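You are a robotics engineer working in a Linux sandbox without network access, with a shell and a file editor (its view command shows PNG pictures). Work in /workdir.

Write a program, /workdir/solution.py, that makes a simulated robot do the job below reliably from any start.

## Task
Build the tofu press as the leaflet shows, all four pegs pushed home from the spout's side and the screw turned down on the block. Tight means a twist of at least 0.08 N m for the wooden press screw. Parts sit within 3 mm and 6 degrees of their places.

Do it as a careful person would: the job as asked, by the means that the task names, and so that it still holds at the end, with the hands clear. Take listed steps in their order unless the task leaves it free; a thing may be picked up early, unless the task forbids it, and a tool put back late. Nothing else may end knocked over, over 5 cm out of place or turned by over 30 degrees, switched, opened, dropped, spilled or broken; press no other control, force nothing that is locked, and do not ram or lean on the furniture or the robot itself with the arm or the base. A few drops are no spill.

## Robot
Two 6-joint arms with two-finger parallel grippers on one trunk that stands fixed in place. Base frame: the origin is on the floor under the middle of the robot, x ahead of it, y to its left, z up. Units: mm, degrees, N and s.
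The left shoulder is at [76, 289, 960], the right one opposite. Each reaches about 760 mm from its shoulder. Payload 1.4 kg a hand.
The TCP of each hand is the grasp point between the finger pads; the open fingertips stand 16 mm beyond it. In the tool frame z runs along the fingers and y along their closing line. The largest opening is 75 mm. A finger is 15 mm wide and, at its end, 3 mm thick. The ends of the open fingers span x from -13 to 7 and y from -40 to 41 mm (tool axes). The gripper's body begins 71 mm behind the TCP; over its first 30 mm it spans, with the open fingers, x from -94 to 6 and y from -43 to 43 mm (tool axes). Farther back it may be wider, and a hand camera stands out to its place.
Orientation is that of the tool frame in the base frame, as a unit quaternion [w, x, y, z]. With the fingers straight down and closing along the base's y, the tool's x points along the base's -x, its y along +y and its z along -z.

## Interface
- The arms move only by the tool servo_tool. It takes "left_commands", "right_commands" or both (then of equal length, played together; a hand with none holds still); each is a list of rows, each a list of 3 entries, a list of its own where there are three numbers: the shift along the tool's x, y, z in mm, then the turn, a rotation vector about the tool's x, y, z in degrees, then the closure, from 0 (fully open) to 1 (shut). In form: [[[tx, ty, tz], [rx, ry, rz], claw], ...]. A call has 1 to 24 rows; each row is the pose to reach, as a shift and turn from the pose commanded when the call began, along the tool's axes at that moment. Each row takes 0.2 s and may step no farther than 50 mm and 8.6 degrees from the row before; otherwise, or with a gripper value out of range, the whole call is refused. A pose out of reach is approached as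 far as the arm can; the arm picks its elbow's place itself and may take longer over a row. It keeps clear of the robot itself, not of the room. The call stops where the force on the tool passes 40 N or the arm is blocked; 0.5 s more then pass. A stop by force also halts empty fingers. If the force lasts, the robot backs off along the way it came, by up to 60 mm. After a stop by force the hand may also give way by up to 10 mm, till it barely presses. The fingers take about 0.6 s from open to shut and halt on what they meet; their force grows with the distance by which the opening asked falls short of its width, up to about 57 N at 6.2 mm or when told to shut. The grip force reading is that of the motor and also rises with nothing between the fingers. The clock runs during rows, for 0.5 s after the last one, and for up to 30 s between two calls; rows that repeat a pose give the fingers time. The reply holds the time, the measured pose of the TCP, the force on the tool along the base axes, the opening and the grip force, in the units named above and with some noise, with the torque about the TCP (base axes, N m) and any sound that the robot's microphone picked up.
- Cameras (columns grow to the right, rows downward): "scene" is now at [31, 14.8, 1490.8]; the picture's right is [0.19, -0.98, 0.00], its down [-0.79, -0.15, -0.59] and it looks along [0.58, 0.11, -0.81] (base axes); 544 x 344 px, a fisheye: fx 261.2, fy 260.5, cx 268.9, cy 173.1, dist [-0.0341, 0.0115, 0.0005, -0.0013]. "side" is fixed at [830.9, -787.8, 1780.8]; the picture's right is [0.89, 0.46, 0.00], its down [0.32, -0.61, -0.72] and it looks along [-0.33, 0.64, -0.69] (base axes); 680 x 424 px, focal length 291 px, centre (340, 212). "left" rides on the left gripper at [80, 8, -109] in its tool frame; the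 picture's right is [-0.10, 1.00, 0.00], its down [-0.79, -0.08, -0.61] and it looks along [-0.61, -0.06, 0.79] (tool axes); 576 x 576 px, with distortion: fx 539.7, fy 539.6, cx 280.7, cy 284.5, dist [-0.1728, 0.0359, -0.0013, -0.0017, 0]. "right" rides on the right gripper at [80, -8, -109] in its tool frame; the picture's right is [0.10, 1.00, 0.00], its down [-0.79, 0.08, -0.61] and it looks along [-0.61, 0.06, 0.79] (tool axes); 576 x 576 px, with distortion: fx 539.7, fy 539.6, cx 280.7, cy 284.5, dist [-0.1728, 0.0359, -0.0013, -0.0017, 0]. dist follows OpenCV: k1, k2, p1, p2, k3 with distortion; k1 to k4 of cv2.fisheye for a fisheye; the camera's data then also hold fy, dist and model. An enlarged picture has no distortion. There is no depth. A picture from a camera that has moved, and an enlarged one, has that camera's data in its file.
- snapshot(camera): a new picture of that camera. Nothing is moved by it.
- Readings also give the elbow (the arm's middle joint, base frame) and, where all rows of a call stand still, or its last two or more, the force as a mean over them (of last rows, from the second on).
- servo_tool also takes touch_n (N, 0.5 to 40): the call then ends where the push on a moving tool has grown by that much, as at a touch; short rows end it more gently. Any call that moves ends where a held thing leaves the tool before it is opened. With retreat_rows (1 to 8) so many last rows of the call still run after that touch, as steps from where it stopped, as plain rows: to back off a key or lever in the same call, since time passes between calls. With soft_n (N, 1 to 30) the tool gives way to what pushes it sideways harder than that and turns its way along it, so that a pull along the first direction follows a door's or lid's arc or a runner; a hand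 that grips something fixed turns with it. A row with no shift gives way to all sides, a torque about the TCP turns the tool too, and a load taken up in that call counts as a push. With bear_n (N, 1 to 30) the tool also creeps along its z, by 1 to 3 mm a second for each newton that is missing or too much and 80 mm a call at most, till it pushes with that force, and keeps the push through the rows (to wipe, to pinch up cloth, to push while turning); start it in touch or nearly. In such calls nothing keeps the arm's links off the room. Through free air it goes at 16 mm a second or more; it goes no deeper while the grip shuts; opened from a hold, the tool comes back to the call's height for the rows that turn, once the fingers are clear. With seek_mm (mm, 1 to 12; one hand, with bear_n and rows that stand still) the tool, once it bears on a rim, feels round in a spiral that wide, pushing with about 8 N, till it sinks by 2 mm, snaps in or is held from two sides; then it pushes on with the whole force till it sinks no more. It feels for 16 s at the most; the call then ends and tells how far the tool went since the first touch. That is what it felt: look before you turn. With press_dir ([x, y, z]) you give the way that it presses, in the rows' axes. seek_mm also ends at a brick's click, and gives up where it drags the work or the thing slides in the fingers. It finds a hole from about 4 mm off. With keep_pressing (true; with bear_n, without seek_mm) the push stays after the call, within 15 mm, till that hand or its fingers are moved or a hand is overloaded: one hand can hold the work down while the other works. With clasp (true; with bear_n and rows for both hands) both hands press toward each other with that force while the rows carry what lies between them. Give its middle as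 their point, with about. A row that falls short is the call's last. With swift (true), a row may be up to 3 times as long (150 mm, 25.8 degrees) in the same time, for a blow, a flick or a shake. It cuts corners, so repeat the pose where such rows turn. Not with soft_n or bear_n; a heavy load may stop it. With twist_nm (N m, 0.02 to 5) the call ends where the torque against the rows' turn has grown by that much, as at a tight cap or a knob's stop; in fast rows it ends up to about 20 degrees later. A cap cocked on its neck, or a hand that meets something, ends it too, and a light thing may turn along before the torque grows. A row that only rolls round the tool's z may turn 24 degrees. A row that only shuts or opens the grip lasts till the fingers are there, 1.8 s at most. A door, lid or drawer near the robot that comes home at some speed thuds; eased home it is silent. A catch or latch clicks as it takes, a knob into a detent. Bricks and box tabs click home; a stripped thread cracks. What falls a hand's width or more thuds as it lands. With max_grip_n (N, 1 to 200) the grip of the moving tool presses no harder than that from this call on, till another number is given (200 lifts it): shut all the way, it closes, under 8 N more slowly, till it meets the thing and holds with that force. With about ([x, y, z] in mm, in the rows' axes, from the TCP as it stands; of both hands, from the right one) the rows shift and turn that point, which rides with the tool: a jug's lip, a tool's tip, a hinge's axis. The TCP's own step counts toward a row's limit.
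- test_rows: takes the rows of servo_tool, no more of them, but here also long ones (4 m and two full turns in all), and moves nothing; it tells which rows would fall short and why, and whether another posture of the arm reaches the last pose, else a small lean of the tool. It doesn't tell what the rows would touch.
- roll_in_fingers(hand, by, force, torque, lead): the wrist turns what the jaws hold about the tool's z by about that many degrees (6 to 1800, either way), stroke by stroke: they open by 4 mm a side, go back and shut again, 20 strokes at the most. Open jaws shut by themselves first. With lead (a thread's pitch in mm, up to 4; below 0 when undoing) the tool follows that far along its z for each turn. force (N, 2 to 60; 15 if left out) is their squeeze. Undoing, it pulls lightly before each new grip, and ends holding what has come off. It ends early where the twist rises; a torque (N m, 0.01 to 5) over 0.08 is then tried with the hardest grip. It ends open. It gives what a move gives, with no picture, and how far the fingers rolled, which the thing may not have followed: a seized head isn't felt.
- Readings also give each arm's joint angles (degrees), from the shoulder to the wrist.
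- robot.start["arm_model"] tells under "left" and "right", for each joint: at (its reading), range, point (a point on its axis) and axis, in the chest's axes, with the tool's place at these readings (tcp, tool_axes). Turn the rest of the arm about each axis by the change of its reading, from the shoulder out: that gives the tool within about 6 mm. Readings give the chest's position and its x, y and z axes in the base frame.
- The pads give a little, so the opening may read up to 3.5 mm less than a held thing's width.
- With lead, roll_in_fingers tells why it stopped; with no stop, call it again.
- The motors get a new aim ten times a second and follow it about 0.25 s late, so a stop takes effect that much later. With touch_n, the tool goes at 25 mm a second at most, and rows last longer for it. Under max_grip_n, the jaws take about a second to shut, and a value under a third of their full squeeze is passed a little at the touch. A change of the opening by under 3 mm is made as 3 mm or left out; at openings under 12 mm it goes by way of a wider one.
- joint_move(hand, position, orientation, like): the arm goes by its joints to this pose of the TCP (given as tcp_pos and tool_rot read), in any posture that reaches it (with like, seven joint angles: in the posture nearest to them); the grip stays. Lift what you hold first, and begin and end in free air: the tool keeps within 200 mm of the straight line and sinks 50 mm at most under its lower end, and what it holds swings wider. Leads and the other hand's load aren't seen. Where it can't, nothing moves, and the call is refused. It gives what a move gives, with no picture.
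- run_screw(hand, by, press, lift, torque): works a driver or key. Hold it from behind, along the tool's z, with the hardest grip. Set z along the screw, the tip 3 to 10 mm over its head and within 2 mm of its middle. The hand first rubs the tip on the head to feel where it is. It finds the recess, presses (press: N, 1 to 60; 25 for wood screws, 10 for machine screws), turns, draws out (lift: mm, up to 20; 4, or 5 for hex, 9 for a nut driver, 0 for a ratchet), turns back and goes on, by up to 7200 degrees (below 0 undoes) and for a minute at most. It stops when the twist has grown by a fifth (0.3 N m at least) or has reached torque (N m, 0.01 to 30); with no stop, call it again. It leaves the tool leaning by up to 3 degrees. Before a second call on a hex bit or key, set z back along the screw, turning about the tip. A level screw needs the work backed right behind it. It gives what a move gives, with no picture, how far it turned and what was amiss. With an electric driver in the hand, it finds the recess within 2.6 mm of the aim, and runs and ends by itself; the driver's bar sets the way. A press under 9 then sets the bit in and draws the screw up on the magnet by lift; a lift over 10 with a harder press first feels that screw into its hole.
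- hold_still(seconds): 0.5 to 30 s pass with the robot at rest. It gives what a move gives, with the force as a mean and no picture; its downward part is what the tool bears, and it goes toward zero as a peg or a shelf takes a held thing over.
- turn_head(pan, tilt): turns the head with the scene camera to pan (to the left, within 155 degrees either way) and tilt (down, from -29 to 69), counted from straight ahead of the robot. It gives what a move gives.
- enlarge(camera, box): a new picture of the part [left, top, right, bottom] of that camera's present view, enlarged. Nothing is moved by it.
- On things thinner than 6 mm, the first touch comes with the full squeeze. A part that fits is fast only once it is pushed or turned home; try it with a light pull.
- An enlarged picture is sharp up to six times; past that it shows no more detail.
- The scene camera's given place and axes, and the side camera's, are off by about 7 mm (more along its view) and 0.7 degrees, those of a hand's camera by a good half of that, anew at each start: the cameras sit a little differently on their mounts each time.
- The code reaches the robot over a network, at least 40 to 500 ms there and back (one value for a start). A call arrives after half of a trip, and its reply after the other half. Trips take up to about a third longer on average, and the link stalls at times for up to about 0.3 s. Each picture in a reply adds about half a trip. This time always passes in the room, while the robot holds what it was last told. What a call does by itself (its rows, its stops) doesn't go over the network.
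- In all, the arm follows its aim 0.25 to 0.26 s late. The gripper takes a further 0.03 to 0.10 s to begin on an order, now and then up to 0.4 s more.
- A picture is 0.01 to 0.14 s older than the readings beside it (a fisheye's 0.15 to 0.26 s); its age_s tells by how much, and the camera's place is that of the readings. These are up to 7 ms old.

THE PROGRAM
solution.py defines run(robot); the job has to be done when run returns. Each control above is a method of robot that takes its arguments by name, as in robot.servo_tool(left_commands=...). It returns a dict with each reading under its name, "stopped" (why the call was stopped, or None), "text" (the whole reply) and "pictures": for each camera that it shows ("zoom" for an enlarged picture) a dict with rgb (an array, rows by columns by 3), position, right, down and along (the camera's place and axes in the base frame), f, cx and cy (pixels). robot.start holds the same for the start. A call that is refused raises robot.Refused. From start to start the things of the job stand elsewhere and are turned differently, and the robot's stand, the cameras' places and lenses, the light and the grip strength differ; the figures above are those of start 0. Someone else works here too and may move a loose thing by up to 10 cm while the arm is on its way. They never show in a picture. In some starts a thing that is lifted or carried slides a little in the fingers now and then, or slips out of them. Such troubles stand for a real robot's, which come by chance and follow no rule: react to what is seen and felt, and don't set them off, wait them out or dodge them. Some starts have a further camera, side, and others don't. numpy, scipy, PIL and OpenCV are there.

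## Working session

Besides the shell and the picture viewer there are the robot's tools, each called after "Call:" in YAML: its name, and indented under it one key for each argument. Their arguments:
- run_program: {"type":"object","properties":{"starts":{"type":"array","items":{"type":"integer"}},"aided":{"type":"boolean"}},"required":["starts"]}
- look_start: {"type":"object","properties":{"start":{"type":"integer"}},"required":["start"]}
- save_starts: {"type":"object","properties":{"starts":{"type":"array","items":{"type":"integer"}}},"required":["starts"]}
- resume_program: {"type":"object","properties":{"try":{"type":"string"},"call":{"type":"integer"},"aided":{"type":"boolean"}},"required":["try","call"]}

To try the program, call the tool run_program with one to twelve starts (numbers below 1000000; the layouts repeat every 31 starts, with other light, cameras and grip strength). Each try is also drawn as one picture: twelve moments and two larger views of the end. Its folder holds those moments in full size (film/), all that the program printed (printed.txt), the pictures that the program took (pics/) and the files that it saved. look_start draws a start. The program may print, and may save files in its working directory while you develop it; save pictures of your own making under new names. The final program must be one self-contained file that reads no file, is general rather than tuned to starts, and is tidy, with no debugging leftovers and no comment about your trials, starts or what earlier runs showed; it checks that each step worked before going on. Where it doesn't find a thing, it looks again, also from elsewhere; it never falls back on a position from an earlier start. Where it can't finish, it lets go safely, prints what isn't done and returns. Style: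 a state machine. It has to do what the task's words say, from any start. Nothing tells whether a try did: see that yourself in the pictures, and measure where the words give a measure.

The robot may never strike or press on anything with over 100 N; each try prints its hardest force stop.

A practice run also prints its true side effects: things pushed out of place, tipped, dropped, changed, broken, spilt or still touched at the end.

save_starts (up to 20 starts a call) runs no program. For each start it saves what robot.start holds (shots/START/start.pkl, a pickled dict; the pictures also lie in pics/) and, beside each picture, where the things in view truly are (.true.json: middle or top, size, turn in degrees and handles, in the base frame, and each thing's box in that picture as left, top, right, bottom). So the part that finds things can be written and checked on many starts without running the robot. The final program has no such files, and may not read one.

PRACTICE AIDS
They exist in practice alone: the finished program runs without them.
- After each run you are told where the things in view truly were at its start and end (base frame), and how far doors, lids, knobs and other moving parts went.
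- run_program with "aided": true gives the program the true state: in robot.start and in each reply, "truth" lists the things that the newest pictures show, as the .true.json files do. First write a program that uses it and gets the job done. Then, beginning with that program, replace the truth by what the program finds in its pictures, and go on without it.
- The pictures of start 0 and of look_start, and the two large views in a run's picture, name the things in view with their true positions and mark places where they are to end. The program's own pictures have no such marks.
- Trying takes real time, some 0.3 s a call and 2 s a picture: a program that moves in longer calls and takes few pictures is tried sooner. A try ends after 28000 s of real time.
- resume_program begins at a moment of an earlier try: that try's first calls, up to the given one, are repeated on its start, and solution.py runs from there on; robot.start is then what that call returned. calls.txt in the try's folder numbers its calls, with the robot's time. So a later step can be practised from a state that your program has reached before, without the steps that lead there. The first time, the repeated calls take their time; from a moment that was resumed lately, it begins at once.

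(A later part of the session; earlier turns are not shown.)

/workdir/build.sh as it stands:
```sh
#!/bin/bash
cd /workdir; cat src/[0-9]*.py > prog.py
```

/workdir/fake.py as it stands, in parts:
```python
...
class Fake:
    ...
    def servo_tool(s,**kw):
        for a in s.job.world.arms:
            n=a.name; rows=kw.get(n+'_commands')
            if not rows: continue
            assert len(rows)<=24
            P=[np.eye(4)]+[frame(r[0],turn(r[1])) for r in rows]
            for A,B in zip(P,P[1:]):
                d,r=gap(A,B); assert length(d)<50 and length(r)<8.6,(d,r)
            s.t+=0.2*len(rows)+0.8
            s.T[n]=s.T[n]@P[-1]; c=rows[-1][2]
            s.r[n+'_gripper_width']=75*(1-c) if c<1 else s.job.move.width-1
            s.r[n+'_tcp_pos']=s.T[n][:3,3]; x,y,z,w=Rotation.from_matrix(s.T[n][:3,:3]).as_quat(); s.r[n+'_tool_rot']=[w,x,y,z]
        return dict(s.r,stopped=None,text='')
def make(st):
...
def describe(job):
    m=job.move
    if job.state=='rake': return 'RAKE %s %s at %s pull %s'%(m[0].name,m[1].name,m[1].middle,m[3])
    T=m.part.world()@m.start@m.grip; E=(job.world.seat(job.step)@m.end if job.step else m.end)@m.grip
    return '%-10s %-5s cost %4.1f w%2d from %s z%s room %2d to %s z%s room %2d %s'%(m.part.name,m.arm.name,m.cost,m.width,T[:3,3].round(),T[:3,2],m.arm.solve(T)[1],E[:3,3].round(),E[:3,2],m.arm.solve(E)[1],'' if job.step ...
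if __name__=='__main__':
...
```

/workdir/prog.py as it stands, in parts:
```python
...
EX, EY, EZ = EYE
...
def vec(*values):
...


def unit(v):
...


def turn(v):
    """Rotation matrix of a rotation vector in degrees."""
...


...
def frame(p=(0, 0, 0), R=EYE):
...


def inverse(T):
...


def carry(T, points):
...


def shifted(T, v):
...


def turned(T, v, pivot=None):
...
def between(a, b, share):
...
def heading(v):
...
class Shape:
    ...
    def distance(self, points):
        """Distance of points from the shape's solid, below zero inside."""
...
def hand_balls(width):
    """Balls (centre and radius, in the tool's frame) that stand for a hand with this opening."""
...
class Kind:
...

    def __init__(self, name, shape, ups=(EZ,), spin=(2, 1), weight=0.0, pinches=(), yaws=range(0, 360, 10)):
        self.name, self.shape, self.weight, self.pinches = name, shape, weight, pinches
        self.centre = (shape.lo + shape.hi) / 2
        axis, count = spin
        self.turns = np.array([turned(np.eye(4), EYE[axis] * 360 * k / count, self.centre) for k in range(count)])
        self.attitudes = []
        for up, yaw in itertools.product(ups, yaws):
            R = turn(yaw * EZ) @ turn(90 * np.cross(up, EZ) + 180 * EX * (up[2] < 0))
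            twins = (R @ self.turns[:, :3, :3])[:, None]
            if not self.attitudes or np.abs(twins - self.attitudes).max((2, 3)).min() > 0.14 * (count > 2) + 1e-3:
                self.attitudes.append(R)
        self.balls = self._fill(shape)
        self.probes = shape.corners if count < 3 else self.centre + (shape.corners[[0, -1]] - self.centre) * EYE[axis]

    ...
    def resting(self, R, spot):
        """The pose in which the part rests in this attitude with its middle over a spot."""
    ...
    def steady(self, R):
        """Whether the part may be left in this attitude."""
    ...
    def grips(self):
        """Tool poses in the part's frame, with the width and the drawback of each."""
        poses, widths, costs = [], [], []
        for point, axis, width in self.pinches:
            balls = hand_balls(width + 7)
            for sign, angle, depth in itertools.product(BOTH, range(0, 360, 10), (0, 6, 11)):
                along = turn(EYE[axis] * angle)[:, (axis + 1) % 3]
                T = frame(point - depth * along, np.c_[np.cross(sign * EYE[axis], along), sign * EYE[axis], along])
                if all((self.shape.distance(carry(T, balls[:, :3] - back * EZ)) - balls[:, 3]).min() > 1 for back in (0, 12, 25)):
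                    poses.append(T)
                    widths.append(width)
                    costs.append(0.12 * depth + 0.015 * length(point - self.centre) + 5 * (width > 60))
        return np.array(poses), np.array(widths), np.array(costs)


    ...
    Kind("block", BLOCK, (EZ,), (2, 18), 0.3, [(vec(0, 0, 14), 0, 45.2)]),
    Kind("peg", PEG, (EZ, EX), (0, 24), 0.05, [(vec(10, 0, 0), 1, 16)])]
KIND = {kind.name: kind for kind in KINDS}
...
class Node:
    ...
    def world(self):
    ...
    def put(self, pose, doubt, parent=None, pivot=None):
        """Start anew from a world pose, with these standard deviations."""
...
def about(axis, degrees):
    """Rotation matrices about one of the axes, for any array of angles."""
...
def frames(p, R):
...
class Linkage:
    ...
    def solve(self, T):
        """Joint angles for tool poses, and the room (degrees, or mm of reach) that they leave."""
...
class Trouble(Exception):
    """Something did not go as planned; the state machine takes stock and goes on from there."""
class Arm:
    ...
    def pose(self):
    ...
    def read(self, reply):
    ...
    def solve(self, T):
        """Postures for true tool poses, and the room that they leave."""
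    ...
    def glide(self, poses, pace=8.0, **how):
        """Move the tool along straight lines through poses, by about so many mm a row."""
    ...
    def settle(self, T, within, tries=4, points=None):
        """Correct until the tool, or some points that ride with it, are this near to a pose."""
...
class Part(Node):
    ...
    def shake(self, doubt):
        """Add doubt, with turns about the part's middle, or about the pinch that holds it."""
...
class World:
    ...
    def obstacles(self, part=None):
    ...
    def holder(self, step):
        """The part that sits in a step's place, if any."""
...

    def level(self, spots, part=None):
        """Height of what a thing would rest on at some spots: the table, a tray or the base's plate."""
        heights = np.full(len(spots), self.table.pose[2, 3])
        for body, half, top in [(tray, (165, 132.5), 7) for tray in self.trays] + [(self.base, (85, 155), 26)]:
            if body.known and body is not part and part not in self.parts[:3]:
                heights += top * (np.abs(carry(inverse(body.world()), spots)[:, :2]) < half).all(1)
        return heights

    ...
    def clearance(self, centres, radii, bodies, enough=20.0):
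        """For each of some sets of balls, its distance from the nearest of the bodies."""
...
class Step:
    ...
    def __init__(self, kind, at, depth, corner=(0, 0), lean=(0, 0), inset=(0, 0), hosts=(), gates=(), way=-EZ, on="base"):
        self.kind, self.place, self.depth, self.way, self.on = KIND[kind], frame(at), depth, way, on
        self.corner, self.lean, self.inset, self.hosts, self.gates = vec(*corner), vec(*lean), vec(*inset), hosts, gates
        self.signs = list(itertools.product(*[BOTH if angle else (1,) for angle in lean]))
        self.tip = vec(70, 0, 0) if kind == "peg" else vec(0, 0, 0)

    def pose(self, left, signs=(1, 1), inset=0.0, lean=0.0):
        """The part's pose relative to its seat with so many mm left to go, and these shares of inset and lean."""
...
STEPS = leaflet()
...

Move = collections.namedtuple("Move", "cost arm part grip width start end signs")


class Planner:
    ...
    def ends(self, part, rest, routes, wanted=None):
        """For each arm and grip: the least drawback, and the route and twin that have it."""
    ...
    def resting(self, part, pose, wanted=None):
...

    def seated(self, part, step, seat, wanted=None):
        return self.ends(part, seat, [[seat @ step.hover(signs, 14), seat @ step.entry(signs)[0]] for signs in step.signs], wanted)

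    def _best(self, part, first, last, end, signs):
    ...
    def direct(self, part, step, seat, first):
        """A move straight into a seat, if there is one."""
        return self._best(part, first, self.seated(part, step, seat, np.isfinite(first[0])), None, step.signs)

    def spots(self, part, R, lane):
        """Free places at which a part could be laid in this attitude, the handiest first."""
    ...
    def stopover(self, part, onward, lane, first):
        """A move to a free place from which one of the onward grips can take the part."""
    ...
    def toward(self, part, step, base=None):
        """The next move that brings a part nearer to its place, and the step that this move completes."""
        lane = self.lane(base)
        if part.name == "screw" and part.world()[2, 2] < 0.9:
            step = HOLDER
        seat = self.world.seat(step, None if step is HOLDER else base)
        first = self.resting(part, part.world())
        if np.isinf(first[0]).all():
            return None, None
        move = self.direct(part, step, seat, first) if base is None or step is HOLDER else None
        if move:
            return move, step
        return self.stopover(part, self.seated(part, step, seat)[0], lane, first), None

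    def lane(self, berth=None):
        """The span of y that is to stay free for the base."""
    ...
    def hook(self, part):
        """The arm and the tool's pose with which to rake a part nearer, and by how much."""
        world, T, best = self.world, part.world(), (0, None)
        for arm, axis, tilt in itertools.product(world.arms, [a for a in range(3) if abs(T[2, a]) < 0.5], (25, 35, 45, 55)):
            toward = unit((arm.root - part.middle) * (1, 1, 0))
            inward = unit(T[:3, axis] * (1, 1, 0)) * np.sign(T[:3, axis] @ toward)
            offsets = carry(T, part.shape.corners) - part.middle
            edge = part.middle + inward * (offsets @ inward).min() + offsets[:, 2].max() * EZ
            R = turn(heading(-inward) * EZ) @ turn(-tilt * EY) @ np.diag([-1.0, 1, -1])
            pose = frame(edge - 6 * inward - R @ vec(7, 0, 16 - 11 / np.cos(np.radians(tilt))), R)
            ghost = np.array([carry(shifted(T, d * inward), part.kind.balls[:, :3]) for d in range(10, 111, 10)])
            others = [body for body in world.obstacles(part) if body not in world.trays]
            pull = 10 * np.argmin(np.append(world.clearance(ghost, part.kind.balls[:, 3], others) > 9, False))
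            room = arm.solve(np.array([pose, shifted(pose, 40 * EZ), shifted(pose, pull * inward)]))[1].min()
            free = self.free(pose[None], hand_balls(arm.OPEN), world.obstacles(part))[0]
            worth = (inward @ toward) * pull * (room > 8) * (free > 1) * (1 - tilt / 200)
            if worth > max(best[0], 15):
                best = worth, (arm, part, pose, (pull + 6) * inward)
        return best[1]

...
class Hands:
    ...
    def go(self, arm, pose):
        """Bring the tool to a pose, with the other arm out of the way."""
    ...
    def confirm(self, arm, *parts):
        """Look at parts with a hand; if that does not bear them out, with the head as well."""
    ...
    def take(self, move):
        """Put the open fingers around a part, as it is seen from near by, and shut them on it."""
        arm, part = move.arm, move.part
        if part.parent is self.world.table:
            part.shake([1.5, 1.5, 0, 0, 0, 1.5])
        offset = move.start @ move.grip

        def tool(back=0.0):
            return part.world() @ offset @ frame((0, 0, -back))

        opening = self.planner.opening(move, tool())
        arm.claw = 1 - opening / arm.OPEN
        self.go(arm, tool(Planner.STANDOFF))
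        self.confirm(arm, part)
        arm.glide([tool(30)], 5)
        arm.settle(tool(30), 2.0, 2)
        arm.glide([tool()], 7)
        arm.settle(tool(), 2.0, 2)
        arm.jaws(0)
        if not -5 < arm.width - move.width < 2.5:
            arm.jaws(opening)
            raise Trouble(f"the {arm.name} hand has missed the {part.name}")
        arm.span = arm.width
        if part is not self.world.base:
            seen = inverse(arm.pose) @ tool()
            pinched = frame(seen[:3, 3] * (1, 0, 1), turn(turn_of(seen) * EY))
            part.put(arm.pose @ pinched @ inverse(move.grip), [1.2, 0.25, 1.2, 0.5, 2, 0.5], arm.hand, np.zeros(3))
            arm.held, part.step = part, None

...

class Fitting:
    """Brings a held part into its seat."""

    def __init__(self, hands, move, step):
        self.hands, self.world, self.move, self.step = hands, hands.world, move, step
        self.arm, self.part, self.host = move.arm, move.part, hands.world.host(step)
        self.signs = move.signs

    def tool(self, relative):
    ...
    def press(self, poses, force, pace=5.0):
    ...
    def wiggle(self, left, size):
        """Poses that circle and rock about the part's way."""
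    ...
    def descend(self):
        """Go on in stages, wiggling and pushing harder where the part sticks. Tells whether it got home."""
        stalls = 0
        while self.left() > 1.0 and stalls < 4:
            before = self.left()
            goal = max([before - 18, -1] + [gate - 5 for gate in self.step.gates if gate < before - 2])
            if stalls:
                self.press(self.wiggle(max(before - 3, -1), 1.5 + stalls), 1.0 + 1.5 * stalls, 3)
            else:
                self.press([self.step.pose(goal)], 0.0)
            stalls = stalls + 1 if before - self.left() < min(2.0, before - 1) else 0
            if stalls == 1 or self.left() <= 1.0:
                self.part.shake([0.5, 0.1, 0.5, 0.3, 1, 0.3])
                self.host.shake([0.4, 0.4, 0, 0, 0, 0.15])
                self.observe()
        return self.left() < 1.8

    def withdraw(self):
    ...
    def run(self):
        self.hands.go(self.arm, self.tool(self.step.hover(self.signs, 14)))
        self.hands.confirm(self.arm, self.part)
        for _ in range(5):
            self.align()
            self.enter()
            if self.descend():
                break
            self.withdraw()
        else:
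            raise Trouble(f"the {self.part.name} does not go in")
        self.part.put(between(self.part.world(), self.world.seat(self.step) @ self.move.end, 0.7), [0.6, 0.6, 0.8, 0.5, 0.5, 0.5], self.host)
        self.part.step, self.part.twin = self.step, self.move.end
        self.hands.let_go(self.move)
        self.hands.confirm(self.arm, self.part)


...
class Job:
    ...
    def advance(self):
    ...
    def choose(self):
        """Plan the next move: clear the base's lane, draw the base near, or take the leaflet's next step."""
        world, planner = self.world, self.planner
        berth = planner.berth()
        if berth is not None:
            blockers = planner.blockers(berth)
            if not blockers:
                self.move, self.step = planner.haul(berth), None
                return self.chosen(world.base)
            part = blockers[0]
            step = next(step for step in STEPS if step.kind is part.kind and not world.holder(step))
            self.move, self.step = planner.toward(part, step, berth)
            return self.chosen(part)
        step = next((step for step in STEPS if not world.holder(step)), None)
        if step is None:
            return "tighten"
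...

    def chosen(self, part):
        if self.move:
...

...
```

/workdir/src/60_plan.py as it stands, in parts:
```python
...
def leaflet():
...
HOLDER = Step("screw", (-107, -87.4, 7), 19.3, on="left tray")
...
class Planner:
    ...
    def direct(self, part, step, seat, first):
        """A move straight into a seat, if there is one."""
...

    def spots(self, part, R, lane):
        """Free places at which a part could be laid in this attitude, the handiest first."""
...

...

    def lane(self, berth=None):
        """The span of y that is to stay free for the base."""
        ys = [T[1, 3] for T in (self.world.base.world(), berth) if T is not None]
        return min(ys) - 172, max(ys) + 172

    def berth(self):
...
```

```bash
cd /workdir && cat > ed.py <<'E'
def sub(f,a,b,n=1):
    import glob
    f=glob.glob('/workdir/src/%s*'%f)[0]
    s=open(f).read(); assert s.count(a)>=1,(f,a); assert n==0 or s.count(a)==1,('ambiguous',f,a); open(f,'w').write(s.replace(a,b))
E
python - <<'E'
from ed import sub
sub('20','''weight=0.0, pinches=(), yaws=range(0, 360, 10)):
        self.name, self.shape, self.weight, self.pinches = name, shape, weight, pinches
''','''weight=0.0, pinches=(), depths=(0, 6, 11), yaws=range(0, 360, 10)):
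        self.name, self.shape, self.weight, self.pinches, self.depths = name, shape, weight, pinches, depths
''')
sub('20','range(0, 360, 10), (0, 6, 11))','range(0, 360, 10), self.depths)')
sub('20','[(vec(10, 0, 0), 1, 16)])','[(vec(11, 0, 0), 1, 16)], (11, 13.5))')
sub('60','''        world, T, best = self.world, part.world(), (0, None)
''','''        world, T, best = self.world, part.world(), (0, None)
        if np.isfinite(self.resting(part, T)[0]).any():
            return None
''')
sub('60','''            pull = 10 * np.argmin(np.append(world.clearance(ghost, part.kind.balls[:, 3], others) > 9, False))
''','''            inland = (ghost[..., 0] - np.polyval(world.edge, ghost[..., 1])).min(1) > 40
            pull = 10 * np.argmin(np.append(inland & (world.clearance(ghost, part.kind.balls[:, 3], others) > 9), False))
''')
E
./build.sh; export OMP_NUM_THREADS=1; timeout -s INT 200 python -u fake.py 1 2>&1 | tail -40 > o1.txt & timeout -s INT 200 python -u fake.py 4 2>&1 | tail -40 >o2.txt; wait; cat o1.txt o2.txt
```

```text
=== start 1
 0.3s screw      right cost  6.5 w57 from [316. -63. 753.] z[ 0.3 -0.4 -0.9] room 45 to [366. 202. 802.] z[ 0.9  0.  -0.5] room 34 HOLDER
 0.4s base       right cost  3.4 w26 from [443. -29. 757.] z[ 0.5 -0.  -0.9] room 69 to [281. -36. 757.] z[ 0.5  0.  -0.9] room 45 ASIDE
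 0.4s long board left  cost  0.9 w12 from [561. 293. 794.] z[ 0.  -0.2 -1. ] room 22 to [431. -32. 805.] z[ 0.  -0.2 -1. ] room 28 
 0.0s long board left  cost  1.3 w17 from [614. 380. 797.] z[ 0.5  0.  -0.9] room 52 to [337.  52. 808.] z[ 0.5  0.  -0.9] room 53 
 0.5s end board  left  cost  0.2 w12 from [450. 336. 788.] z[ 0.  -0.3 -0.9] room 21 to [ 387. -104.  807.] z[ 0.3  0.  -0.9] room 32 
 0.1s end board  left  cost  0.2 w12 from [505. 337. 788.] z[ 0.  -0.2 -1. ] room 26 to [383.  38. 807.] z[ 0.2  0.  -1. ] room 45 
 0.3s grate      right cost  3.6 w14 from [ 349. -342.  761.] z[-0.  0. -1.] room 27 to [385. -47. 780.] z[-0. -0. -1.] room 39 
 0.3s lid        right cost  0.1 w20 from [ 451. -325.  778.] z[-0.  0. -1.] room 29 to [385. -33. 813.] z[-0. -0. -1.] room 32 
 0.6s block      left  cost  1.3 w45 from [480. 194. 767.] z[-0.1 -0.2 -1. ] room 23 to [385. -31. 852.] z[ 0.  -0.2 -1. ] room 28 
 0.3s upright    right cost  4.6 w34 from [ 534. -312.  761.] z[-0.   0.5 -0.9] room 22 to [372.  92. 818.] z[ 0.9  0.  -0.5] room 38 
 0.1s RAKE right upright at [ 595.8 -323.1  751.7] pull [-116.    -2.1    0. ]
 0.1s upright    right cost  4.3 w34 from [ 488. -312.  761.] z[-0.   0.5 -0.9] room 33 to [ 379. -158.  818.] z[ 0.9  0.  -0.5] room 17 
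choose: the peg is out of reach
choose: the peg is out of reach
Not done: peg not fitted, peg not fitted, beam not fitted, peg not fitted, peg not fitted, screw not fitted, screw not tight
cpu 34 sim 414 looks 86
=== start 4
 1.2s grate      right cost  6.1 w14 from [ 377. -106.  751.] z[ 0.  0. -1.] room 49 to [ 440. -540.  751.] z[ 0.  0. -1.] room 36 ASIDE
 1.6s block      left  cost  2.6 w45 from [412. 145. 755.] z[ 0.4  0.3 -0.9] room 18 to [393. 515. 755.] z[ 0.2 -0.5 -0.9] room 30 ASIDE
 1.8s screw      left  cost  9.6 w57 from [440.  62. 751.] z[-0.  0. -1.] room 33 to [429. 574. 751.] z[ 0. -0. -1.] room 38 ASIDE
 0.2s base       left  cost  2.7 w26 from [498.  12. 754.] z[ 0.5 -0.  -0.9] room 63 to [306.  36. 754.] z[ 0.5 -0.  -0.9] room 48 ASIDE
 0.2s long board left  cost  1.3 w17 from [606. 245. 794.] z[ 0.5 -0.  -0.9] room 57 to [452. -58. 805.] z[ 0.5 -0.  -0.9] room 53 
 0.0s long board left  cost  1.5 w17 from [664. 417. 794.] z[ 0.6 -0.  -0.8] room 36 to [369. 119. 805.] z[ 0.6 -0.  -0.8] room 36 
 0.3s end board  left  cost  0.2 w12 from [499. 380. 785.] z[ 0.   0.2 -1. ] room 38 to [407. -41. 804.] z[ 0.2 -0.  -1. ] room 32 
 0.1s end board  left  cost  0.2 w12 from [554. 378. 785.] z[ 0.   0.2 -1. ] room 25 to [414. 101. 804.] z[ 0.2 -0.  -1. ] room 48 
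 0.0s grate      right cost  3.7 w14 from [ 440. -526.  751.] z[-0. -0. -1.] room 38 to [409.  16. 777.] z[-0.  0. -1.] room 24 
 0.2s lid        right cost  0.1 w20 from [ 501. -284.  775.] z[-0.  -0.2 -1. ] room 22 to [410.  30. 810.] z[ 0.   0.2 -1. ] room 32 
 0.2s block      left  cost  1.3 w45 from [395. 510. 752.] z[ 0. -0. -1.] room 46 to [410.  30. 844.] z[-0.  0. -1.] room 28 
 0.2s upright    right cost  6.8 w34 from [ 583. -300.  760.] z[ 0.   0.2 -1. ] room 13 to [406. 156. 837.] z[ 1.  -0.1 -0.2] room 19 
 0.0s RAKE right upright at [ 644.7 -297.4  748.8] pull [-115.5   10.3    0. ]
 0.0s upright    right cost  3.2 w34 from [ 536. -298.  759.] z[ 0.   0.3 -0.9] room 34 to [393. -94. 839.] z[ 0.9 -0.  -0.3] room 27 
 0.3s peg        left  cost  6.3 w16 from [382. 306. 756.] z[ 0.8 -0.  -0.6] room 14 to [364. -93. 783.] z[ 0.8 -0.  -0.6] room 47 
 0.2s peg        left  cost  5.2 w16 from [385. 350. 758.] z[ 0.6 -0.  -0.8] room 24 to [379. 162. 784.] z[ 0.6 -0.4 -0.7] room 22 
 0.2s beam       right cost  1.3 w42 from [ 496. -416.  761.] z[ 0.3 -0.  -0.9] room 66 to [410.  26. 881.] z[ 0.   0.3 -0.9] room 33 
 0.1s peg        left  cost  2.9 w16 from [389. 395. 760.] z[ 0.3 -0.  -0.9] room 48 to [369. -93. 898.] z[ 0.3 -0.  -0.9] room 22 
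 0.1s peg        left  cost  2.1 w16 from [390. 439. 760.] z[ 0.3 -0.  -0.9] room 53 to [382. 157. 898.] z[ 0.3 -0.  -0.9] room 48 
 0.0s screw      left  cost  6.3 w57 from [426. 579. 750.] z[ 0.2 -0.4 -0.9] room 21 to [409. 250. 799.] z[ 0.9 -0.  -0.5] room 14 HOLDER
 0.1s screw      left  cost  0.3 w57 from [419. 250. 793.] z[ 0.3 -0.  -0.9] room 55 to [410.  30. 929.] z[ 0.3 -0.  -0.9] room 31 
Not done: screw not tight
cpu 14 sim 731 looks 144
```

```bash
cd /workdir && python - <<'E'
from ed import sub
sub('60','''Move = collections.namedtuple("Move", "cost arm part grip width start end signs")
''','''Move = collections.namedtuple("Move", "cost arm part grip width start end signs short", defaults=[0])
DOWN = np.diag([-1.0, 1, -1])
''')
sub('60','''    def seated(self, part, step, seat, wanted=None):
        return self.ends(part, seat, [''','''    def seated(self, part, step, seat, wanted=None, short=0):
        return self.ends(part, seat @ step.pose(short), [''')
sub('60','''        """A move straight into a seat, if there is one."""
        return self._best(part, first, self.seated(part, step, seat, np.isfinite(first[0])), None, step.signs)
''','''        """A move straight into a seat, if there is one. A peg may be left short of it, to be pushed home."""
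        moves = {short: self._best(part, first, self.seated(part, step, seat, np.isfinite(first[0]), short), None, step.signs)
                 for short in step.shorts}
        moves = [move._replace(cost=move.cost + 0.12 * short, short=short) for short, move in moves.items() if move]
        return min(moves, key=lambda move: move.cost, default=None)

    def poke(self, peg):
        """The arm, and the tool's pose in the frame of a peg's seat, whose shut fingertips push the peg home."""
        seat, bodies, options = self.world.seat(peg.step), self.world.obstacles(peg), []
        angles = np.array(list(itertools.product(range(-45, 46, 15), (-24, -12, 0, 12, 24), (50, 60, 70, 80))))
        R = about(0, angles[:, 0]) @ about(2, angles[:, 1]) @ about(1, -angles[:, 2]) @ DOWN
        local = frames(-R @ vec(-4, 0, 16), R)
        stations = np.array([seat @ frame((-back, 0, 0)) @ local for back in (0, 30, 55)])
        free = np.min([self.free(poses, hand_balls(0), bodies) for poses in stations], 0)
        for arm in self.world.arms:
            room = arm.solve(stations)[1].min(0)
            costs = 0.2 * np.maximum(22 - room, 0) + np.maximum(6 - free, 0) + np.abs(angles - (0, 0, 72)) @ (0.01, 0.05, 0.08)
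            options += [(cost, arm, pose) for cost, pose, ok in zip(costs, local, (room > 4) & (free > 1)) if ok]
        if not options:
            raise Trouble("the peg is out of reach")
        return min(options, key=lambda option: option[0])[1:]
''')
sub('60','''        self.tip = vec(70, 0, 0) if kind == "peg" else vec(0, 0, 0)
''','''        self.tip, self.shorts = (vec(70, 0, 0), (0, 12, depth - 22)) if kind == "peg" else (vec(0, 0, 0), (0,))
''')
sub('60','''turn(-tilt * EY) @ np.diag([-1.0, 1, -1])''','''turn(-tilt * EY) @ DOWN''')
sub('80','''turn(-tilt * EY) @ np.diag([-1.0, 1, -1])''','''turn(-tilt * EY) @ DOWN''')
sub('60','''self.stopover(part, self.seated(part, step, seat)[0], lane, first), None''','''self.stopover(part, self.seated(part, step, seat, None, step.shorts[-1])[0], lane, first), None''')
sub('70','''        stalls = 0
        while self.left() > 1.0 and stalls < 4:
            before = self.left()
            goal = max([before - 18, -1] + [gate - 5 for gate in self.step.gates if gate < before - 2])
            if stalls:
                self.press(self.wiggle(max(before - 3, -1), 1.5 + stalls), 1.0 + 1.5 * stalls, 3)
            else:
                self.press([self.step.pose(goal)], 0.0)
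            stalls = stalls + 1 if before - self.left() < min(2.0, before - 1) else 0
            if stalls == 1 or self.left() <= 1.0:
''','''        stalls, end = 0, self.move.short
        while self.left() > end + 1 and stalls < 4:
            before = self.left()
            goal = max([before - 18, end - 1] + [gate - 5 for gate in self.step.gates if gate < before - 2])
            if stalls:
                self.press(self.wiggle(max(before - 3, end - 1), 1.5 + stalls), 1.0 + 1.5 * stalls, 3)
            else:
                self.press([self.step.pose(goal)], 0.0)
            stalls = stalls + 1 if before - self.left() < min(2.0, before - end - 1) else 0
            if stalls == 1 or self.left() <= end + 1:
''')
sub('70','''        return self.left() < 1.8
''','''        return self.left() < (self.step.shorts[-1] + 4 if self.part.name == "peg" else 1.8)
''')
sub('70','''        self.part.put(between(self.part.world(), self.world.seat(self.step) @ self.move.end, 0.7), [0.6, 0.6, 0.8, 0.5, 0.5, 0.5], self.host)
''','''        home = self.world.seat(self.step) @ self.step.pose(max(self.left(), 0) * (self.part.name == "peg")) @ self.move.end
        self.part.put(between(self.part.world(), home, 0.7), [0.6, 0.6, 0.8, 0.5, 0.5, 0.5], self.host)
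''')
sub('70','''class Fitting:''','''    def push_home(self, peg):
        """Push a peg that is caught in its hole with the shut fingertips, ever harder, until its head is home."""
        world = self.world
        arm, local = self.planner.poke(peg)

        def tool(back):
            return world.seat(peg.step) @ frame((-back, 0, 0)) @ local

        def left():
            return -(inverse(world.seat(peg.step)) @ arm.pose @ inverse(local))[0, 3]

        arm.claw = 1.0
        self.go(arm, tool(world.left(peg) + 22))
        self.confirm(arm, peg)
        arm.glide([tool(world.left(peg) + 7)], 5)
        arm.settle(tool(world.left(peg) + 7), 2.0, 3, vec(-4, 0, 16)[None])
        for force in (1, 3, 6, 9):
            arm.glide([tool(-1.5)], 4, push=(force * world.seat(peg.step)[:3, 0], vec(-4, 0, 16)), free=False)
            if left() < 0.8 and force > 1:
                break
        peg.put(world.seat(peg.step) @ peg.step.pose(max(left(), 0)) @ peg.twin, [1.5, 0.4, 0.4, 0.5, 0.5, 0.5], world.base)
        world.base.shake([1.5, 0.7, 0, 0, 0, 0.4])
        arm.glide([tool(30)], 6, free=False)
        self.confirm(arm, peg)


class Fitting:''')
sub('70','''        self.confirm(arm, part)


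    def push_home''','''        self.confirm(arm, part)

    def push_home''')
sub('55','''    def level(self, spots, part=None):''','''    def left(self, part):
        """How far a part that has entered its place is from home."""
        return -(inverse(self.seat(part.step)) @ part.world())[:3, 3] @ part.step.way

    def level(self, spots, part=None):''')
sub('80','''        berth = planner.berth()
''','''        if self.proud():
            return "push_home"
        berth = planner.berth()
''')
sub('80','''    def chosen(self, part):''','''    def proud(self):
        return [part for part in self.world.parts if part.name == "peg" and part.step and self.world.left(part) > 1.2]

    def push_home(self):
        peg = self.proud()[0]
        self.hands.push_home(peg)
        if peg in self.proud():
            raise Trouble("the peg does not go home")
        return "choose"

    def chosen(self, part):''')
E
sed -i "s/'' if job.step in STEPS else/'short %d'%m.short if job.step in STEPS else/" fake.py
sed -i "s/if c<1 else s.job.move.width-1/if c<1 or s.job.state=='push_home' else s.job.move.width-1/" fake.py
./build.sh; export OMP_NUM_THREADS=1; timeout -s INT 400 python -u fake.py 1 3 6 7 8 9 > o1.txt 2>&1 & timeout -s INT 400 python -u fake.py 10 11 13 15 16 4 >o2.txt 2>&1; wait; cat o1.txt o2.txt | awk '/cost +[0-4]\./ && !/ASIDE|HOLDER/ {next} {print}' | cut -c1-150
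```

```text
=== start 1
 0.3s screw      right cost  6.5 w57 from [316. -63. 753.] z[ 0.3 -0.4 -0.9] room 45 to [366. 202. 802.] z[ 0.9  0.  -0.5] room 34 HOLDER
 0.4s base       right cost  3.4 w26 from [443. -29. 757.] z[ 0.5 -0.  -0.9] room 69 to [281. -36. 757.] z[ 0.5  0.  -0.9] room 45 ASIDE
 0.1s RAKE right upright at [ 595.8 -323.1  751.7] pull [-116.    -2.1    0. ]
 0.5s peg        left  cost  6.4 w16 from [335. 390. 761.] z[ 0.6  0.  -0.8] room 16 to [ 350. -159.  788.] z[ 0.6  0.  -0.8] room 47 short 12
      way close 1.0 127 128 2
Not done: screw not tight
cpu 15 sim 637 looks 136
=== start 3
 1.0s grate      right cost  6.5 w14 from [377. -97. 757.] z[-0.  0. -1.] room 47 to [ 440. -510.  757.] z[-0.  0. -1.] room 35 ASIDE
 1.2s screw      left  cost  9.7 w57 from [364. 128. 758.] z[-0.  0. -1.] room 50 to [384. 559. 758.] z[ 0.  0. -1.] room 25 ASIDE
 1.4s block      left  cost  2.6 w45 from [392.  16. 762.] z[ 0.2  0.3 -0.9] room 30 to [454. 529. 762.] z[ 0.1 -0.3 -0.9] room 26 ASIDE
 0.0s base       left  cost  2.7 w26 from [464.  25. 760.] z[ 0.5 -0.  -0.9] room 69 to [297.  43. 760.] z[ 0.5 -0.  -0.9] room 45 ASIDE
 0.0s RAKE right upright at [ 635.8 -272.   755. ] pull [-115.7    7.8    0. ]
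 0.4s peg        left  cost  5.9 w16 from [381. 312. 764.] z[ 0.6 -0.  -0.8] room 22 to [358. -84. 791.] z[ 0.6 -0.  -0.8] room 55 short 12
      way close 1.0 155 156 2
 0.0s screw      left  cost  6.4 w57 from [381. 564. 756.] z[ 0.3 -0.4 -0.9] room 29 to [407. 257. 805.] z[ 0.9 -0.  -0.5] room 13 HOLDER
Not done: screw not tight
cpu 13 sim 734 looks 148
=== start 6
choose: the grate is out of reach
choose: the grate is out of reach
Not done: long board not fitted, long board not fitted, end board not fitted, end board not fitted, grate not fitted, lid not fitted, block not fitted
cpu 3 sim 38 looks 6
=== start 7
 1.1s block      left  cost  2.6 w45 from [357. 108. 762.] z[ 0.2  0.4 -0.9] room 45 to [348. 530. 762.] z[ 0.2 -0.5 -0.9] room 29 ASIDE
 1.5s screw      left  cost  8.5 w57 from [368. 185. 798.] z[ 0.8  0.3 -0.5] room 23 to [411. 564. 757.] z[ 0.3 -0.4 -0.9] room 27 ASIDE
 0.0s base       left  cost  3.6 w26 from [441.  14. 761.] z[ 0.5 -0.  -0.9] room 69 to [281.  22. 761.] z[ 0.5 -0.  -0.9] room 48 ASIDE
 0.1s RAKE right upright at [ 607.5 -285.4  755.7] pull [-115.9    5.6    0. ]
 0.4s peg        left  cost  6.8 w16 from [351. 303. 765.] z[ 0.6 -0.  -0.8] room 15 to [ 342. -105.  792.] z[ 0.6 -0.  -0.8] room 54 short 12
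      way close 1.0 150 151 2
choose: the screw is out of reach
choose: the screw is out of reach
Not done: screw not fitted, screw not tight
cpu 15 sim 671 looks 130
=== start 8
 0.9s block      left  cost  2.6 w45 from [364. 170. 758.] z[ 0.4  0.3 -0.9] room 21 to [406. 559. 758.] z[ 0.3 -0.4 -0.9] room 39 ASIDE
 1.8s screw      left  cost 12.3 w57 from [399.  43. 754.] z[-0. -0. -1.] room 37 to [496. 611. 754.] z[ 0. -0. -1.] room  7 ASIDE
 0.0s base       left  cost  2.7 w26 from [482.  61. 756.] z[ 0.5 -0.  -0.9] room 70 to [308.  65. 756.] z[ 0.5 -0.  -0.9] room 42 ASIDE
 0.0s upright    right cost  6.1 w34 from [ 590. -227.  761.] z[ 0.   0.5 -0.9] room 10 to [408. 185. 818.] z[ 0.9 -0.  -0.5] room 34 short 0
 0.0s RAKE right upright at [ 651.  -244.   751.2] pull [-115.7    7.8    0. ]
 0.3s peg        left  cost  5.7 w16 from [385. 352. 760.] z[ 0.6 -0.  -0.8] room 24 to [368. -68. 786.] z[ 0.7  0.4 -0.7] room 28 short 0
      way close 1.0 161 162 2
 0.0s screw      left  cost  7.0 w57 from [491. 614. 752.] z[ 0.4 -0.2 -0.9] room 15 to [409. 296. 801.] z[ 0.9 -0.  -0.5] room 13 HOLDER
Not done: screw not tight
cpu 12 sim 719 looks 142
=== start 9
 1.6s screw      left  cost  8.8 w57 from [385.  50. 755.] z[ 0. -0. -1.] room 43 to [384. 484. 755.] z[ 0. -0. -1.] room 34 ASIDE
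 0.0s base       right cost  2.7 w26 from [464. -47. 758.] z[ 0.5  0.  -0.9] room 71 to [301. -50. 758.] z[ 0.5  0.  -0.9] room 44 ASIDE
 0.1s RAKE right upright at [ 588.9 -326.   752.8] pull [-115.8   -7.6    0. ]
choose: the upright is out of reach
choose: the upright is out of reach
Not done: upright not fitted, peg not fitted, peg not fitted, beam not fitted, peg not fitted, peg not fitted, screw not fitted, screw not tight
cpu 7 sim 385 looks 74
=== start 10
 2.6s screw      right cost  9.1 w57 from [327. -25. 757.] z[ 0.  0. -1.] room 46 to [ 331. -551.  757.] z[-0.  0. -1.] room 51 ASIDE
 0.4s base       right cost  3.5 w26 from [405. -37. 759.] z[ 0.5  0.  -0.9] room 66 to [281. -31. 759.] z[ 0.5 -0.  -0.9] room 47 ASIDE
      way close -5.0 0 107 2
choose: the upright is out of reach
choose: the upright is out of reach
Not done: upright not fitted, peg not fitted, peg not fitted, beam not fitted, peg not fitted, peg not fitted, screw not fitted, screw not tight
cpu 10 sim 372 looks 72
=== start 11
 1.7s block      left  cost  2.7 w45 from [353. -38. 759.] z[-0.3 -0.2 -0.9] room 36 to [350. 454. 759.] z[ 0.  -0.3 -0.9] room 40 ASIDE
 0.0s base       right cost  2.7 w26 from [439. -82. 756.] z[ 0.5  0.  -0.9] room 65 to [281. -80. 757.] z[ 0.5  0.  -0.9] room 35 ASIDE
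 0.0s RAKE right upright at [ 589.4 -354.1  751.4] pull [-116.    -2.9    0. ]
 0.1s upright    right cost  5.7 w34 from [ 481. -343.  761.] z[-0.   0.5 -0.9] room 29 to [ 377. -204.  818.] z[ 0.9  0.  -0.5] room 11 short 0
 0.5s peg        right cost  6.5 w16 from [343. 204. 762.] z[ 0.3  0.2 -0.9] room 31 to [ 353. -213.  786.] z[ 0.3  0.7 -0.7] room 35 short 12
      way close 0.0 162 163 2
 0.0s screw      right cost  8.4 w57 from [260. 144. 753.] z[ 0.4 -0.2 -0.9] room 17 to [364. 151. 801.] z[ 0.9 -0.  -0.5] room 34 HOLDER
Not done: screw not tight
cpu 13 sim 713 looks 142
=== start 13
 1.1s block      left  cost  2.7 w45 from [377.  67. 761.] z[-0.2 -0.5 -0.9] room 29 to [408. 470. 761.] z[ 0.2 -0.5 -0.9] room 37 ASIDE
 0.0s base       right cost  2.7 w26 from [498. -43. 760.] z[ 0.5  0.  -0.9] room 66 to [324. -46. 760.] z[ 0.5 -0.  -0.9] room 50 ASIDE
 0.1s RAKE left end board at [579.6 328.9 774.7] pull [-86.    0.4   0. ]
 0.1s RAKE right upright at [ 612.8 -314.2  754.7] pull [-116.    3.    0.]
choose: the upright is out of reach
choose: the upright is out of reach
Not done: upright not fitted, peg not fitted, peg not fitted, beam not fitted, peg not fitted, peg not fitted, screw not fitted, screw not tight
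cpu 5 sim 405 looks 76
=== start 15
 0.9s block      left  cost  2.6 w45 from [391.  63. 752.] z[ 0.2  0.4 -0.9] room 35 to [393. 530. 752.] z[ 0.2 -0.5 -0.9] room 27 ASIDE
 0.0s base       left  cost  2.7 w26 from [494.  19. 750.] z[ 0.5 -0.  -0.9] room 63 to [319.  27. 750.] z[ 0.5 -0.  -0.9] room 53 ASIDE
 0.1s RAKE right upright at [ 616.7 -263.1  745.1] pull [-116.     0.3    0. ]
choose: the upright is out of reach
choose: the upright is out of reach
Not done: upright not fitted, peg not fitted, peg not fitted, beam not fitted, peg not fitted, peg not fitted, screw not fitted, screw not tight
cpu 5 sim 386 looks 74
=== start 16
 1.1s block      left  cost  2.7 w45 from [352. -34. 768.] z[-0.3 -0.2 -0.9] room 35 to [335. 469. 768.] z[ 0.  -0.3 -0.9] room 37 ASIDE
 0.0s base       right cost  3.7 w26 from [435. -26. 765.] z[ 0.5  0.  -0.9] room 71 to [281. -20. 765.] z[ 0.5  0.  -0.9] room 50 ASIDE
 0.0s RAKE right upright at [ 589.3 -322.2  760.4] pull [-116.    -0.8   -0. ]
 0.3s peg        left  cost  6.3 w16 from [332. 395. 769.] z[ 0.6  0.  -0.8] room 16 to [ 347. -144.  797.] z[ 0.6  0.  -0.8] room 52 short 12
      way close 1.0 138 139 2
choose: the screw is out of reach
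choose: the screw is out of reach
Not done: screw not fitted, screw not tight
cpu 12 sim 627 looks 126
=== start 4
 0.9s grate      right cost  6.1 w14 from [ 377. -106.  751.] z[ 0.  0. -1.] room 49 to [ 440. -540.  751.] z[ 0.  0. -1.] room 36 ASIDE
 1.0s block      left  cost  2.6 w45 from [412. 145. 755.] z[ 0.4  0.3 -0.9] room 18 to [393. 515. 755.] z[ 0.2 -0.5 -0.9] room 30 ASIDE
 1.1s screw      left  cost  9.6 w57 from [440.  62. 751.] z[-0.  0. -1.] room 33 to [429. 574. 751.] z[ 0. -0. -1.] room 38 ASIDE
 0.0s base       left  cost  2.7 w26 from [498.  12. 754.] z[ 0.5 -0.  -0.9] room 63 to [306.  36. 754.] z[ 0.5 -0.  -0.9] room 48 ASIDE
 0.0s upright    right cost  6.8 w34 from [ 583. -300.  760.] z[ 0.   0.2 -1. ] room 13 to [406. 156. 837.] z[ 1.  -0.1 -0.2] room 19 short 0
 0.0s RAKE right upright at [ 644.7 -297.4  748.8] pull [-115.5   10.3    0. ]
 0.4s peg        left  cost  5.9 w16 from [384. 306. 758.] z[ 0.6 -0.  -0.8] room 22 to [365. -93. 785.] z[ 0.6 -0.  -0.8] room 56 short 12
      way close 1.0 154 155 2
 0.0s screw      left  cost  6.3 w57 from [426. 579. 750.] z[ 0.2 -0.4 -0.9] room 21 to [409. 250. 799.] z[ 0.9 -0.  -0.5] room 14 HOLDER
Not done: screw not tight
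cpu 12 sim 761 looks 148
```

```bash
cd /workdir && cat > p1.py <<'E'
from fake import *
job=make(9); w=job.world
while not w.holder(STEPS[7]): job.advance()
while job.state!='choose': job.advance()
job.advance(); print(job.state); job.advance()
part=[p for p in w.parts if p.name=='upright' and not p.step][0]; step=STEPS[8]
print(part.world()); g,wd,c=part.kind.grips; print(len(g))
f=job.planner.resting(part,part.world())
s=job.planner.seated(part,step,w.seat(step))
a=w.arms[1]
for k in range(len(g)):
    if np.isfinite(f[0][1,k]) and g[k][2,2]<-0.1:
        T=w.seat(step)@part.kind.turns@g[k]; 
        j=T[:,0,2].argmax(); T=T[j]
        if T[2,0]<0: print(g[k][:3,3],g[k][:3,2],f[0][:,k],s[0][:,k],a.solve(T)[0],a.solve(T@frame((0,0,-42)))[0],job.planner.free(T[None],hand_balls(41.),w.obstacles(part)))
job=make(6); w=job.world
while job.state!='choose': job.advance()
part=[p for p in w.parts if p.name=='grate'][0]; print(part.world(),w.base.world(),w.edge,w.top)
f=job.planner.resting(part,part.world()); print(f[0].min(1))
b=job.planner.berth(); print(b)
print(job.planner.seated(part,STEPS[4],w.seat(STEPS[4],b))[0].min(1))
for R in part.kind.attitudes[::2]: print(len(job.planner.spots(part,R,job.planner.lane(b))))
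E
OMP_NUM_THREADS=1 timeout -s INT 100 python -u p1.py 2>&1 | tail -70
```

```text
choose: the upright is out of reach
recover
[[   0.    -1.     0.1  645.4]
 [  -0.    -0.1   -1.  -242.6]
 [   1.     0.    -0.   752.8]
 [   0.     0.     0.     1. ]]
604
[[  -0.    -1.     0.   287.1]
 [   1.    -0.    -0.  -219.4]
 [   0.     0.     1.   737.6]
 [   0.     0.     0.     1. ]] [[   1.     0.     0.   481.9]
 [  -0.     1.    -0.  -134.5]
 [  -0.     0.     1.   737.7]
 [   0.     0.     0.     1. ]] [  0.  234.4] [[ 279.4 -746. ]
 [ 267.7 -734.2]
 [ 256.  -719.5]
 [ 247.3 -704.8]
 [ 235.7 -681.2]
 [ 233.5 -610.5]
 [ 233.3 -361.8]
 [ 243.2  513.3]
 [ 793.   507.1]
 [ 767.3 -747.3]]
[inf 1.1]
[[   1.    -0.     0.   385. ]
 [   0.     1.     0.  -134.5]
 [   0.     0.     1.   737.7]
 [   0.     0.     0.     1. ]]
[0.8 1. ]
8
0
0
1
3
2
2
0
0
```

```bash
cd /workdir && python - <<'E'
from ed import sub
s=open('src/60_plan.py').read()
a=s.index('    def spots(self'); b=s.index('    def lane(self')
s=s[:a]+'''    def spots(self, part, R, lane, margin):
        """Some free places at which a part could be laid in this attitude, the handiest first."""
        world, kind = self.world, part.kind
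        spots = np.array([(x, y, 0.0) for x in range(260, 640, 12) for y in range(-700, 701, 12)])
        reach = np.abs((kind.shape.corners - kind.centre) @ R.T).max(0)[:2] + margin
        grid = np.array([(x, y, 0) for x in np.linspace(-reach[0], reach[0], int(reach[0] / 5))
                         for y in np.linspace(-reach[1], reach[1], int(reach[1] / 5))])
        grid = grid[kind.shape.distance((grid + 3 * EZ - np.ptp(kind.shape.corners @ R[2]) / 2 * EZ) @ R + kind.centre) < margin + 2]
        spots = spots[[cv2.pointPolygonTest(world.top, (x, y), True) > reach.max() for x, y, _ in spots]]
        spots = spots[(spots[:, 1] + reach[1] < lane[0]) | (spots[:, 1] - reach[1] > lane[1]) | (spots[:, 0] - reach[0] > lane[2])]
        ranges = np.min([np.linalg.norm(spots[:, :2] - arm.root[:2], axis=1) for arm in world.arms], 0)
        noise = world.rng.uniform(0, 160, len(spots))
        spots = spots[np.argsort(np.abs(ranges - 360) + 0.3 * np.linalg.norm((spots - part.middle)[:, :2], axis=1) + noise)]
        spots[:, 2] = world.level(spots)
        spots = spots[np.ptp(world.level((spots[:, None] + grid).reshape(-1, 3)).reshape(len(spots), -1), axis=1) < 1]
        for height in (2.5, 12):
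            if len(spots):
                spots = spots[world.clearance(spots[:, None] + grid + height * EZ, np.zeros(1), world.obstacles(part), 3) > 2]
        return spots[np.unique(np.int32(np.linspace(0, 1, 16) ** 2 * (len(spots) - 1)))] if len(spots) else spots

    def stopover(self, part, onward, lane, first):
        """A move to a free place from which one of the onward grips can take the part."""
        wanted, found = np.isfinite(first[0]) | np.isfinite(onward), []
        attitudes = [R for R in part.kind.attitudes if part.kind.steady(R)]
        attitudes = attitudes[::len(attitudes) // 24 + 1]
        for margin in (15, 7):
            for spots in itertools.zip_longest(*[self.spots(part, R, lane, margin) for R in attitudes]):
                for pose in [part.kind.resting(R, spot) for R, spot in zip(attitudes, spots) if spot is not None]:
                    there = self.resting(part, pose, wanted)
                    move = self._best(part, first, there, pose, None)
                    later = (there[0] + onward + part.kind.grips[2]).min()
                    if move and np.isfinite(later):
                        found.append(move._replace(cost=move.cost + later))
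                if len(found) > 5:
                    break
            if found:
                return min(found, key=lambda move: move.cost)
        return None

    def rests(self, part):
        """The part as it lies; and a standing board rocked toward the robot, as the fingers will rock it."""
        T = part.world()
        if part.name not in ("long board", "end board") or T[2, 2] < 0.9 or part.parent is not self.world.table:
            return [T]
        axis = T[:3, 1] if part.name == "long board" else T[:3, 0]
        return [T, turned(T, -9 * axis * np.sign(axis[1]), T[:3, 3] + 7 * EZ)]

    def toward(self, part, step, berth=None):
        """The next move that brings a part nearer to its place, and the step that this move completes."""
        if part.name == "screw" and part.world()[2, 2] < 0.9:
            step = HOLDER
        seat = self.world.seat(step, None if step is HOLDER else berth)
        for rest in self.rests(part):
            first = self.resting(part, rest)
            if np.isfinite(first[0]).any():
                move = self.direct(part, step, seat, first) if berth is None or step is HOLDER else None
                if move is None:
                    onward = self.seated(part, step, seat, None, step.shorts[-1])[0]
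                    move, step = self.stopover(part, onward, self.lane(berth), first), None
                return move and move._replace(start=inverse(part.world()) @ rest @ move.start), step
        return None, None

'''+s[b:]
open('src/60_plan.py','w').write(s)
sub('60','''        """The span of y that is to stay free for the base."""
        ys = [T[1, 3] for T in (self.world.base.world(), berth) if T is not None]
        return min(ys) - 172, max(ys) + 172
''','''        """What is to stay free for the base: from y to y, and up to which x."""
        x, y = np.array([T[:2, 3] for T in (self.world.base.world(), berth) if T is not None]).T
        return y.min() - 172, y.max() + 172, x.max() + 100
''')
E
./build.sh; cat > p1.py <<'E'
from fake import *
job=make(9); w=job.world
while not w.holder(STEPS[7]): job.advance()
while job.state!='choose': job.advance()
part=[p for p in w.parts if p.name=='upright' and not p.step][0]; step=STEPS[8]
self=job.planner; world=w; T=part.world(); print(w.trays[1].world(), self.resting(part,T)[0].min(1))
for arm, axis, tilt in itertools.product(world.arms[1:], [a for a in range(3) if abs(T[2, a]) < 0.5], (25, 35, 45, 55)):
            toward = unit((arm.root - part.middle) * (1, 1, 0))
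            inward = unit(T[:3, axis] * (1, 1, 0)) * np.sign(T[:3, axis] @ toward)
            offsets = carry(T, part.shape.corners) - part.middle
            edge = part.middle + inward * (offsets @ inward).min() + offsets[:, 2].max() * EZ
            R = turn(heading(-inward) * EZ) @ turn(-tilt * EY) @ DOWN
            pose = frame(edge - 6 * inward - R @ vec(7, 0, 16 - 11 / np.cos(np.radians(tilt))), R)
            ghost = np.array([carry(shifted(T, d * inward), part.kind.balls[:, :3]) for d in range(10, 111, 10)])
            others = [body for body in world.obstacles(part) if body not in world.trays]
            print(axis,tilt,world.clearance(ghost, part.kind.balls[:, 3], others),arm.solve(np.array([pose, shifted(pose, 40 * EZ)]))[1],self.free(pose[None], hand_balls(arm.OPEN), world.obstacles(part)),self.free(pose[None], hand_balls(arm.OPEN), [w.leaflet]))
print(w.leaflet.pose)
E
OMP_NUM_THREADS=1 timeout -s INT 100 python -u p1.py 2>&1 | tail -70
```

```text
[[   1.    -0.1    0.   519.4]
 [   0.1    1.    -0.  -371.9]
 [  -0.     0.     1.   735.8]
 [   0.     0.     0.     1. ]] [inf inf]
1 25 [20. 20. 20. 20. 20. 20. 20. 20. 20. 20. 20.] [-22.8 -27.6] [-28.3] [-28.3]
1 35 [20. 20. 20. 20. 20. 20. 20. 20. 20. 20. 20.] [18.6 14.5] [-27.2] [-27.2]
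1 45 [20. 20. 20. 20. 20. 20. 20. 20. 20. 20. 20.] [53.8 52.6] [-15.8] [-15.8]
1 55 [20. 20. 20. 20. 20. 20. 20. 20. 20. 20. 20.] [57.6 62.9] [-8.9] [-8.6]
2 25 [11.4 11.5 11.5 11.2 11.3 11.4 11.2 11.8 12.5 13.1 13.8] [-59.1 -64.1] [1.1] [1.1]
2 35 [11.4 11.5 11.5 11.2 11.3 11.4 11.2 11.8 12.5 13.1 13.8] [-52.3 -56.8] [-12.4] [-12.4]
2 45 [11.4 11.5 11.5 11.2 11.3 11.4 11.2 11.8 12.5 13.1 13.8] [-47.9 -51.5] [-12.9] [-12.9]
2 55 [11.4 11.5 11.5 11.2 11.3 11.4 11.2 11.8 12.5 13.1 13.8] [-45.9 -48.2] [-12.9] [-12.9]
[[  1.    0.    0.  568.1]
 [  0.    1.    0.  -46.2]
 [  0.    0.    1.    0. ]
 [  0.    0.    0.    1. ]]
```

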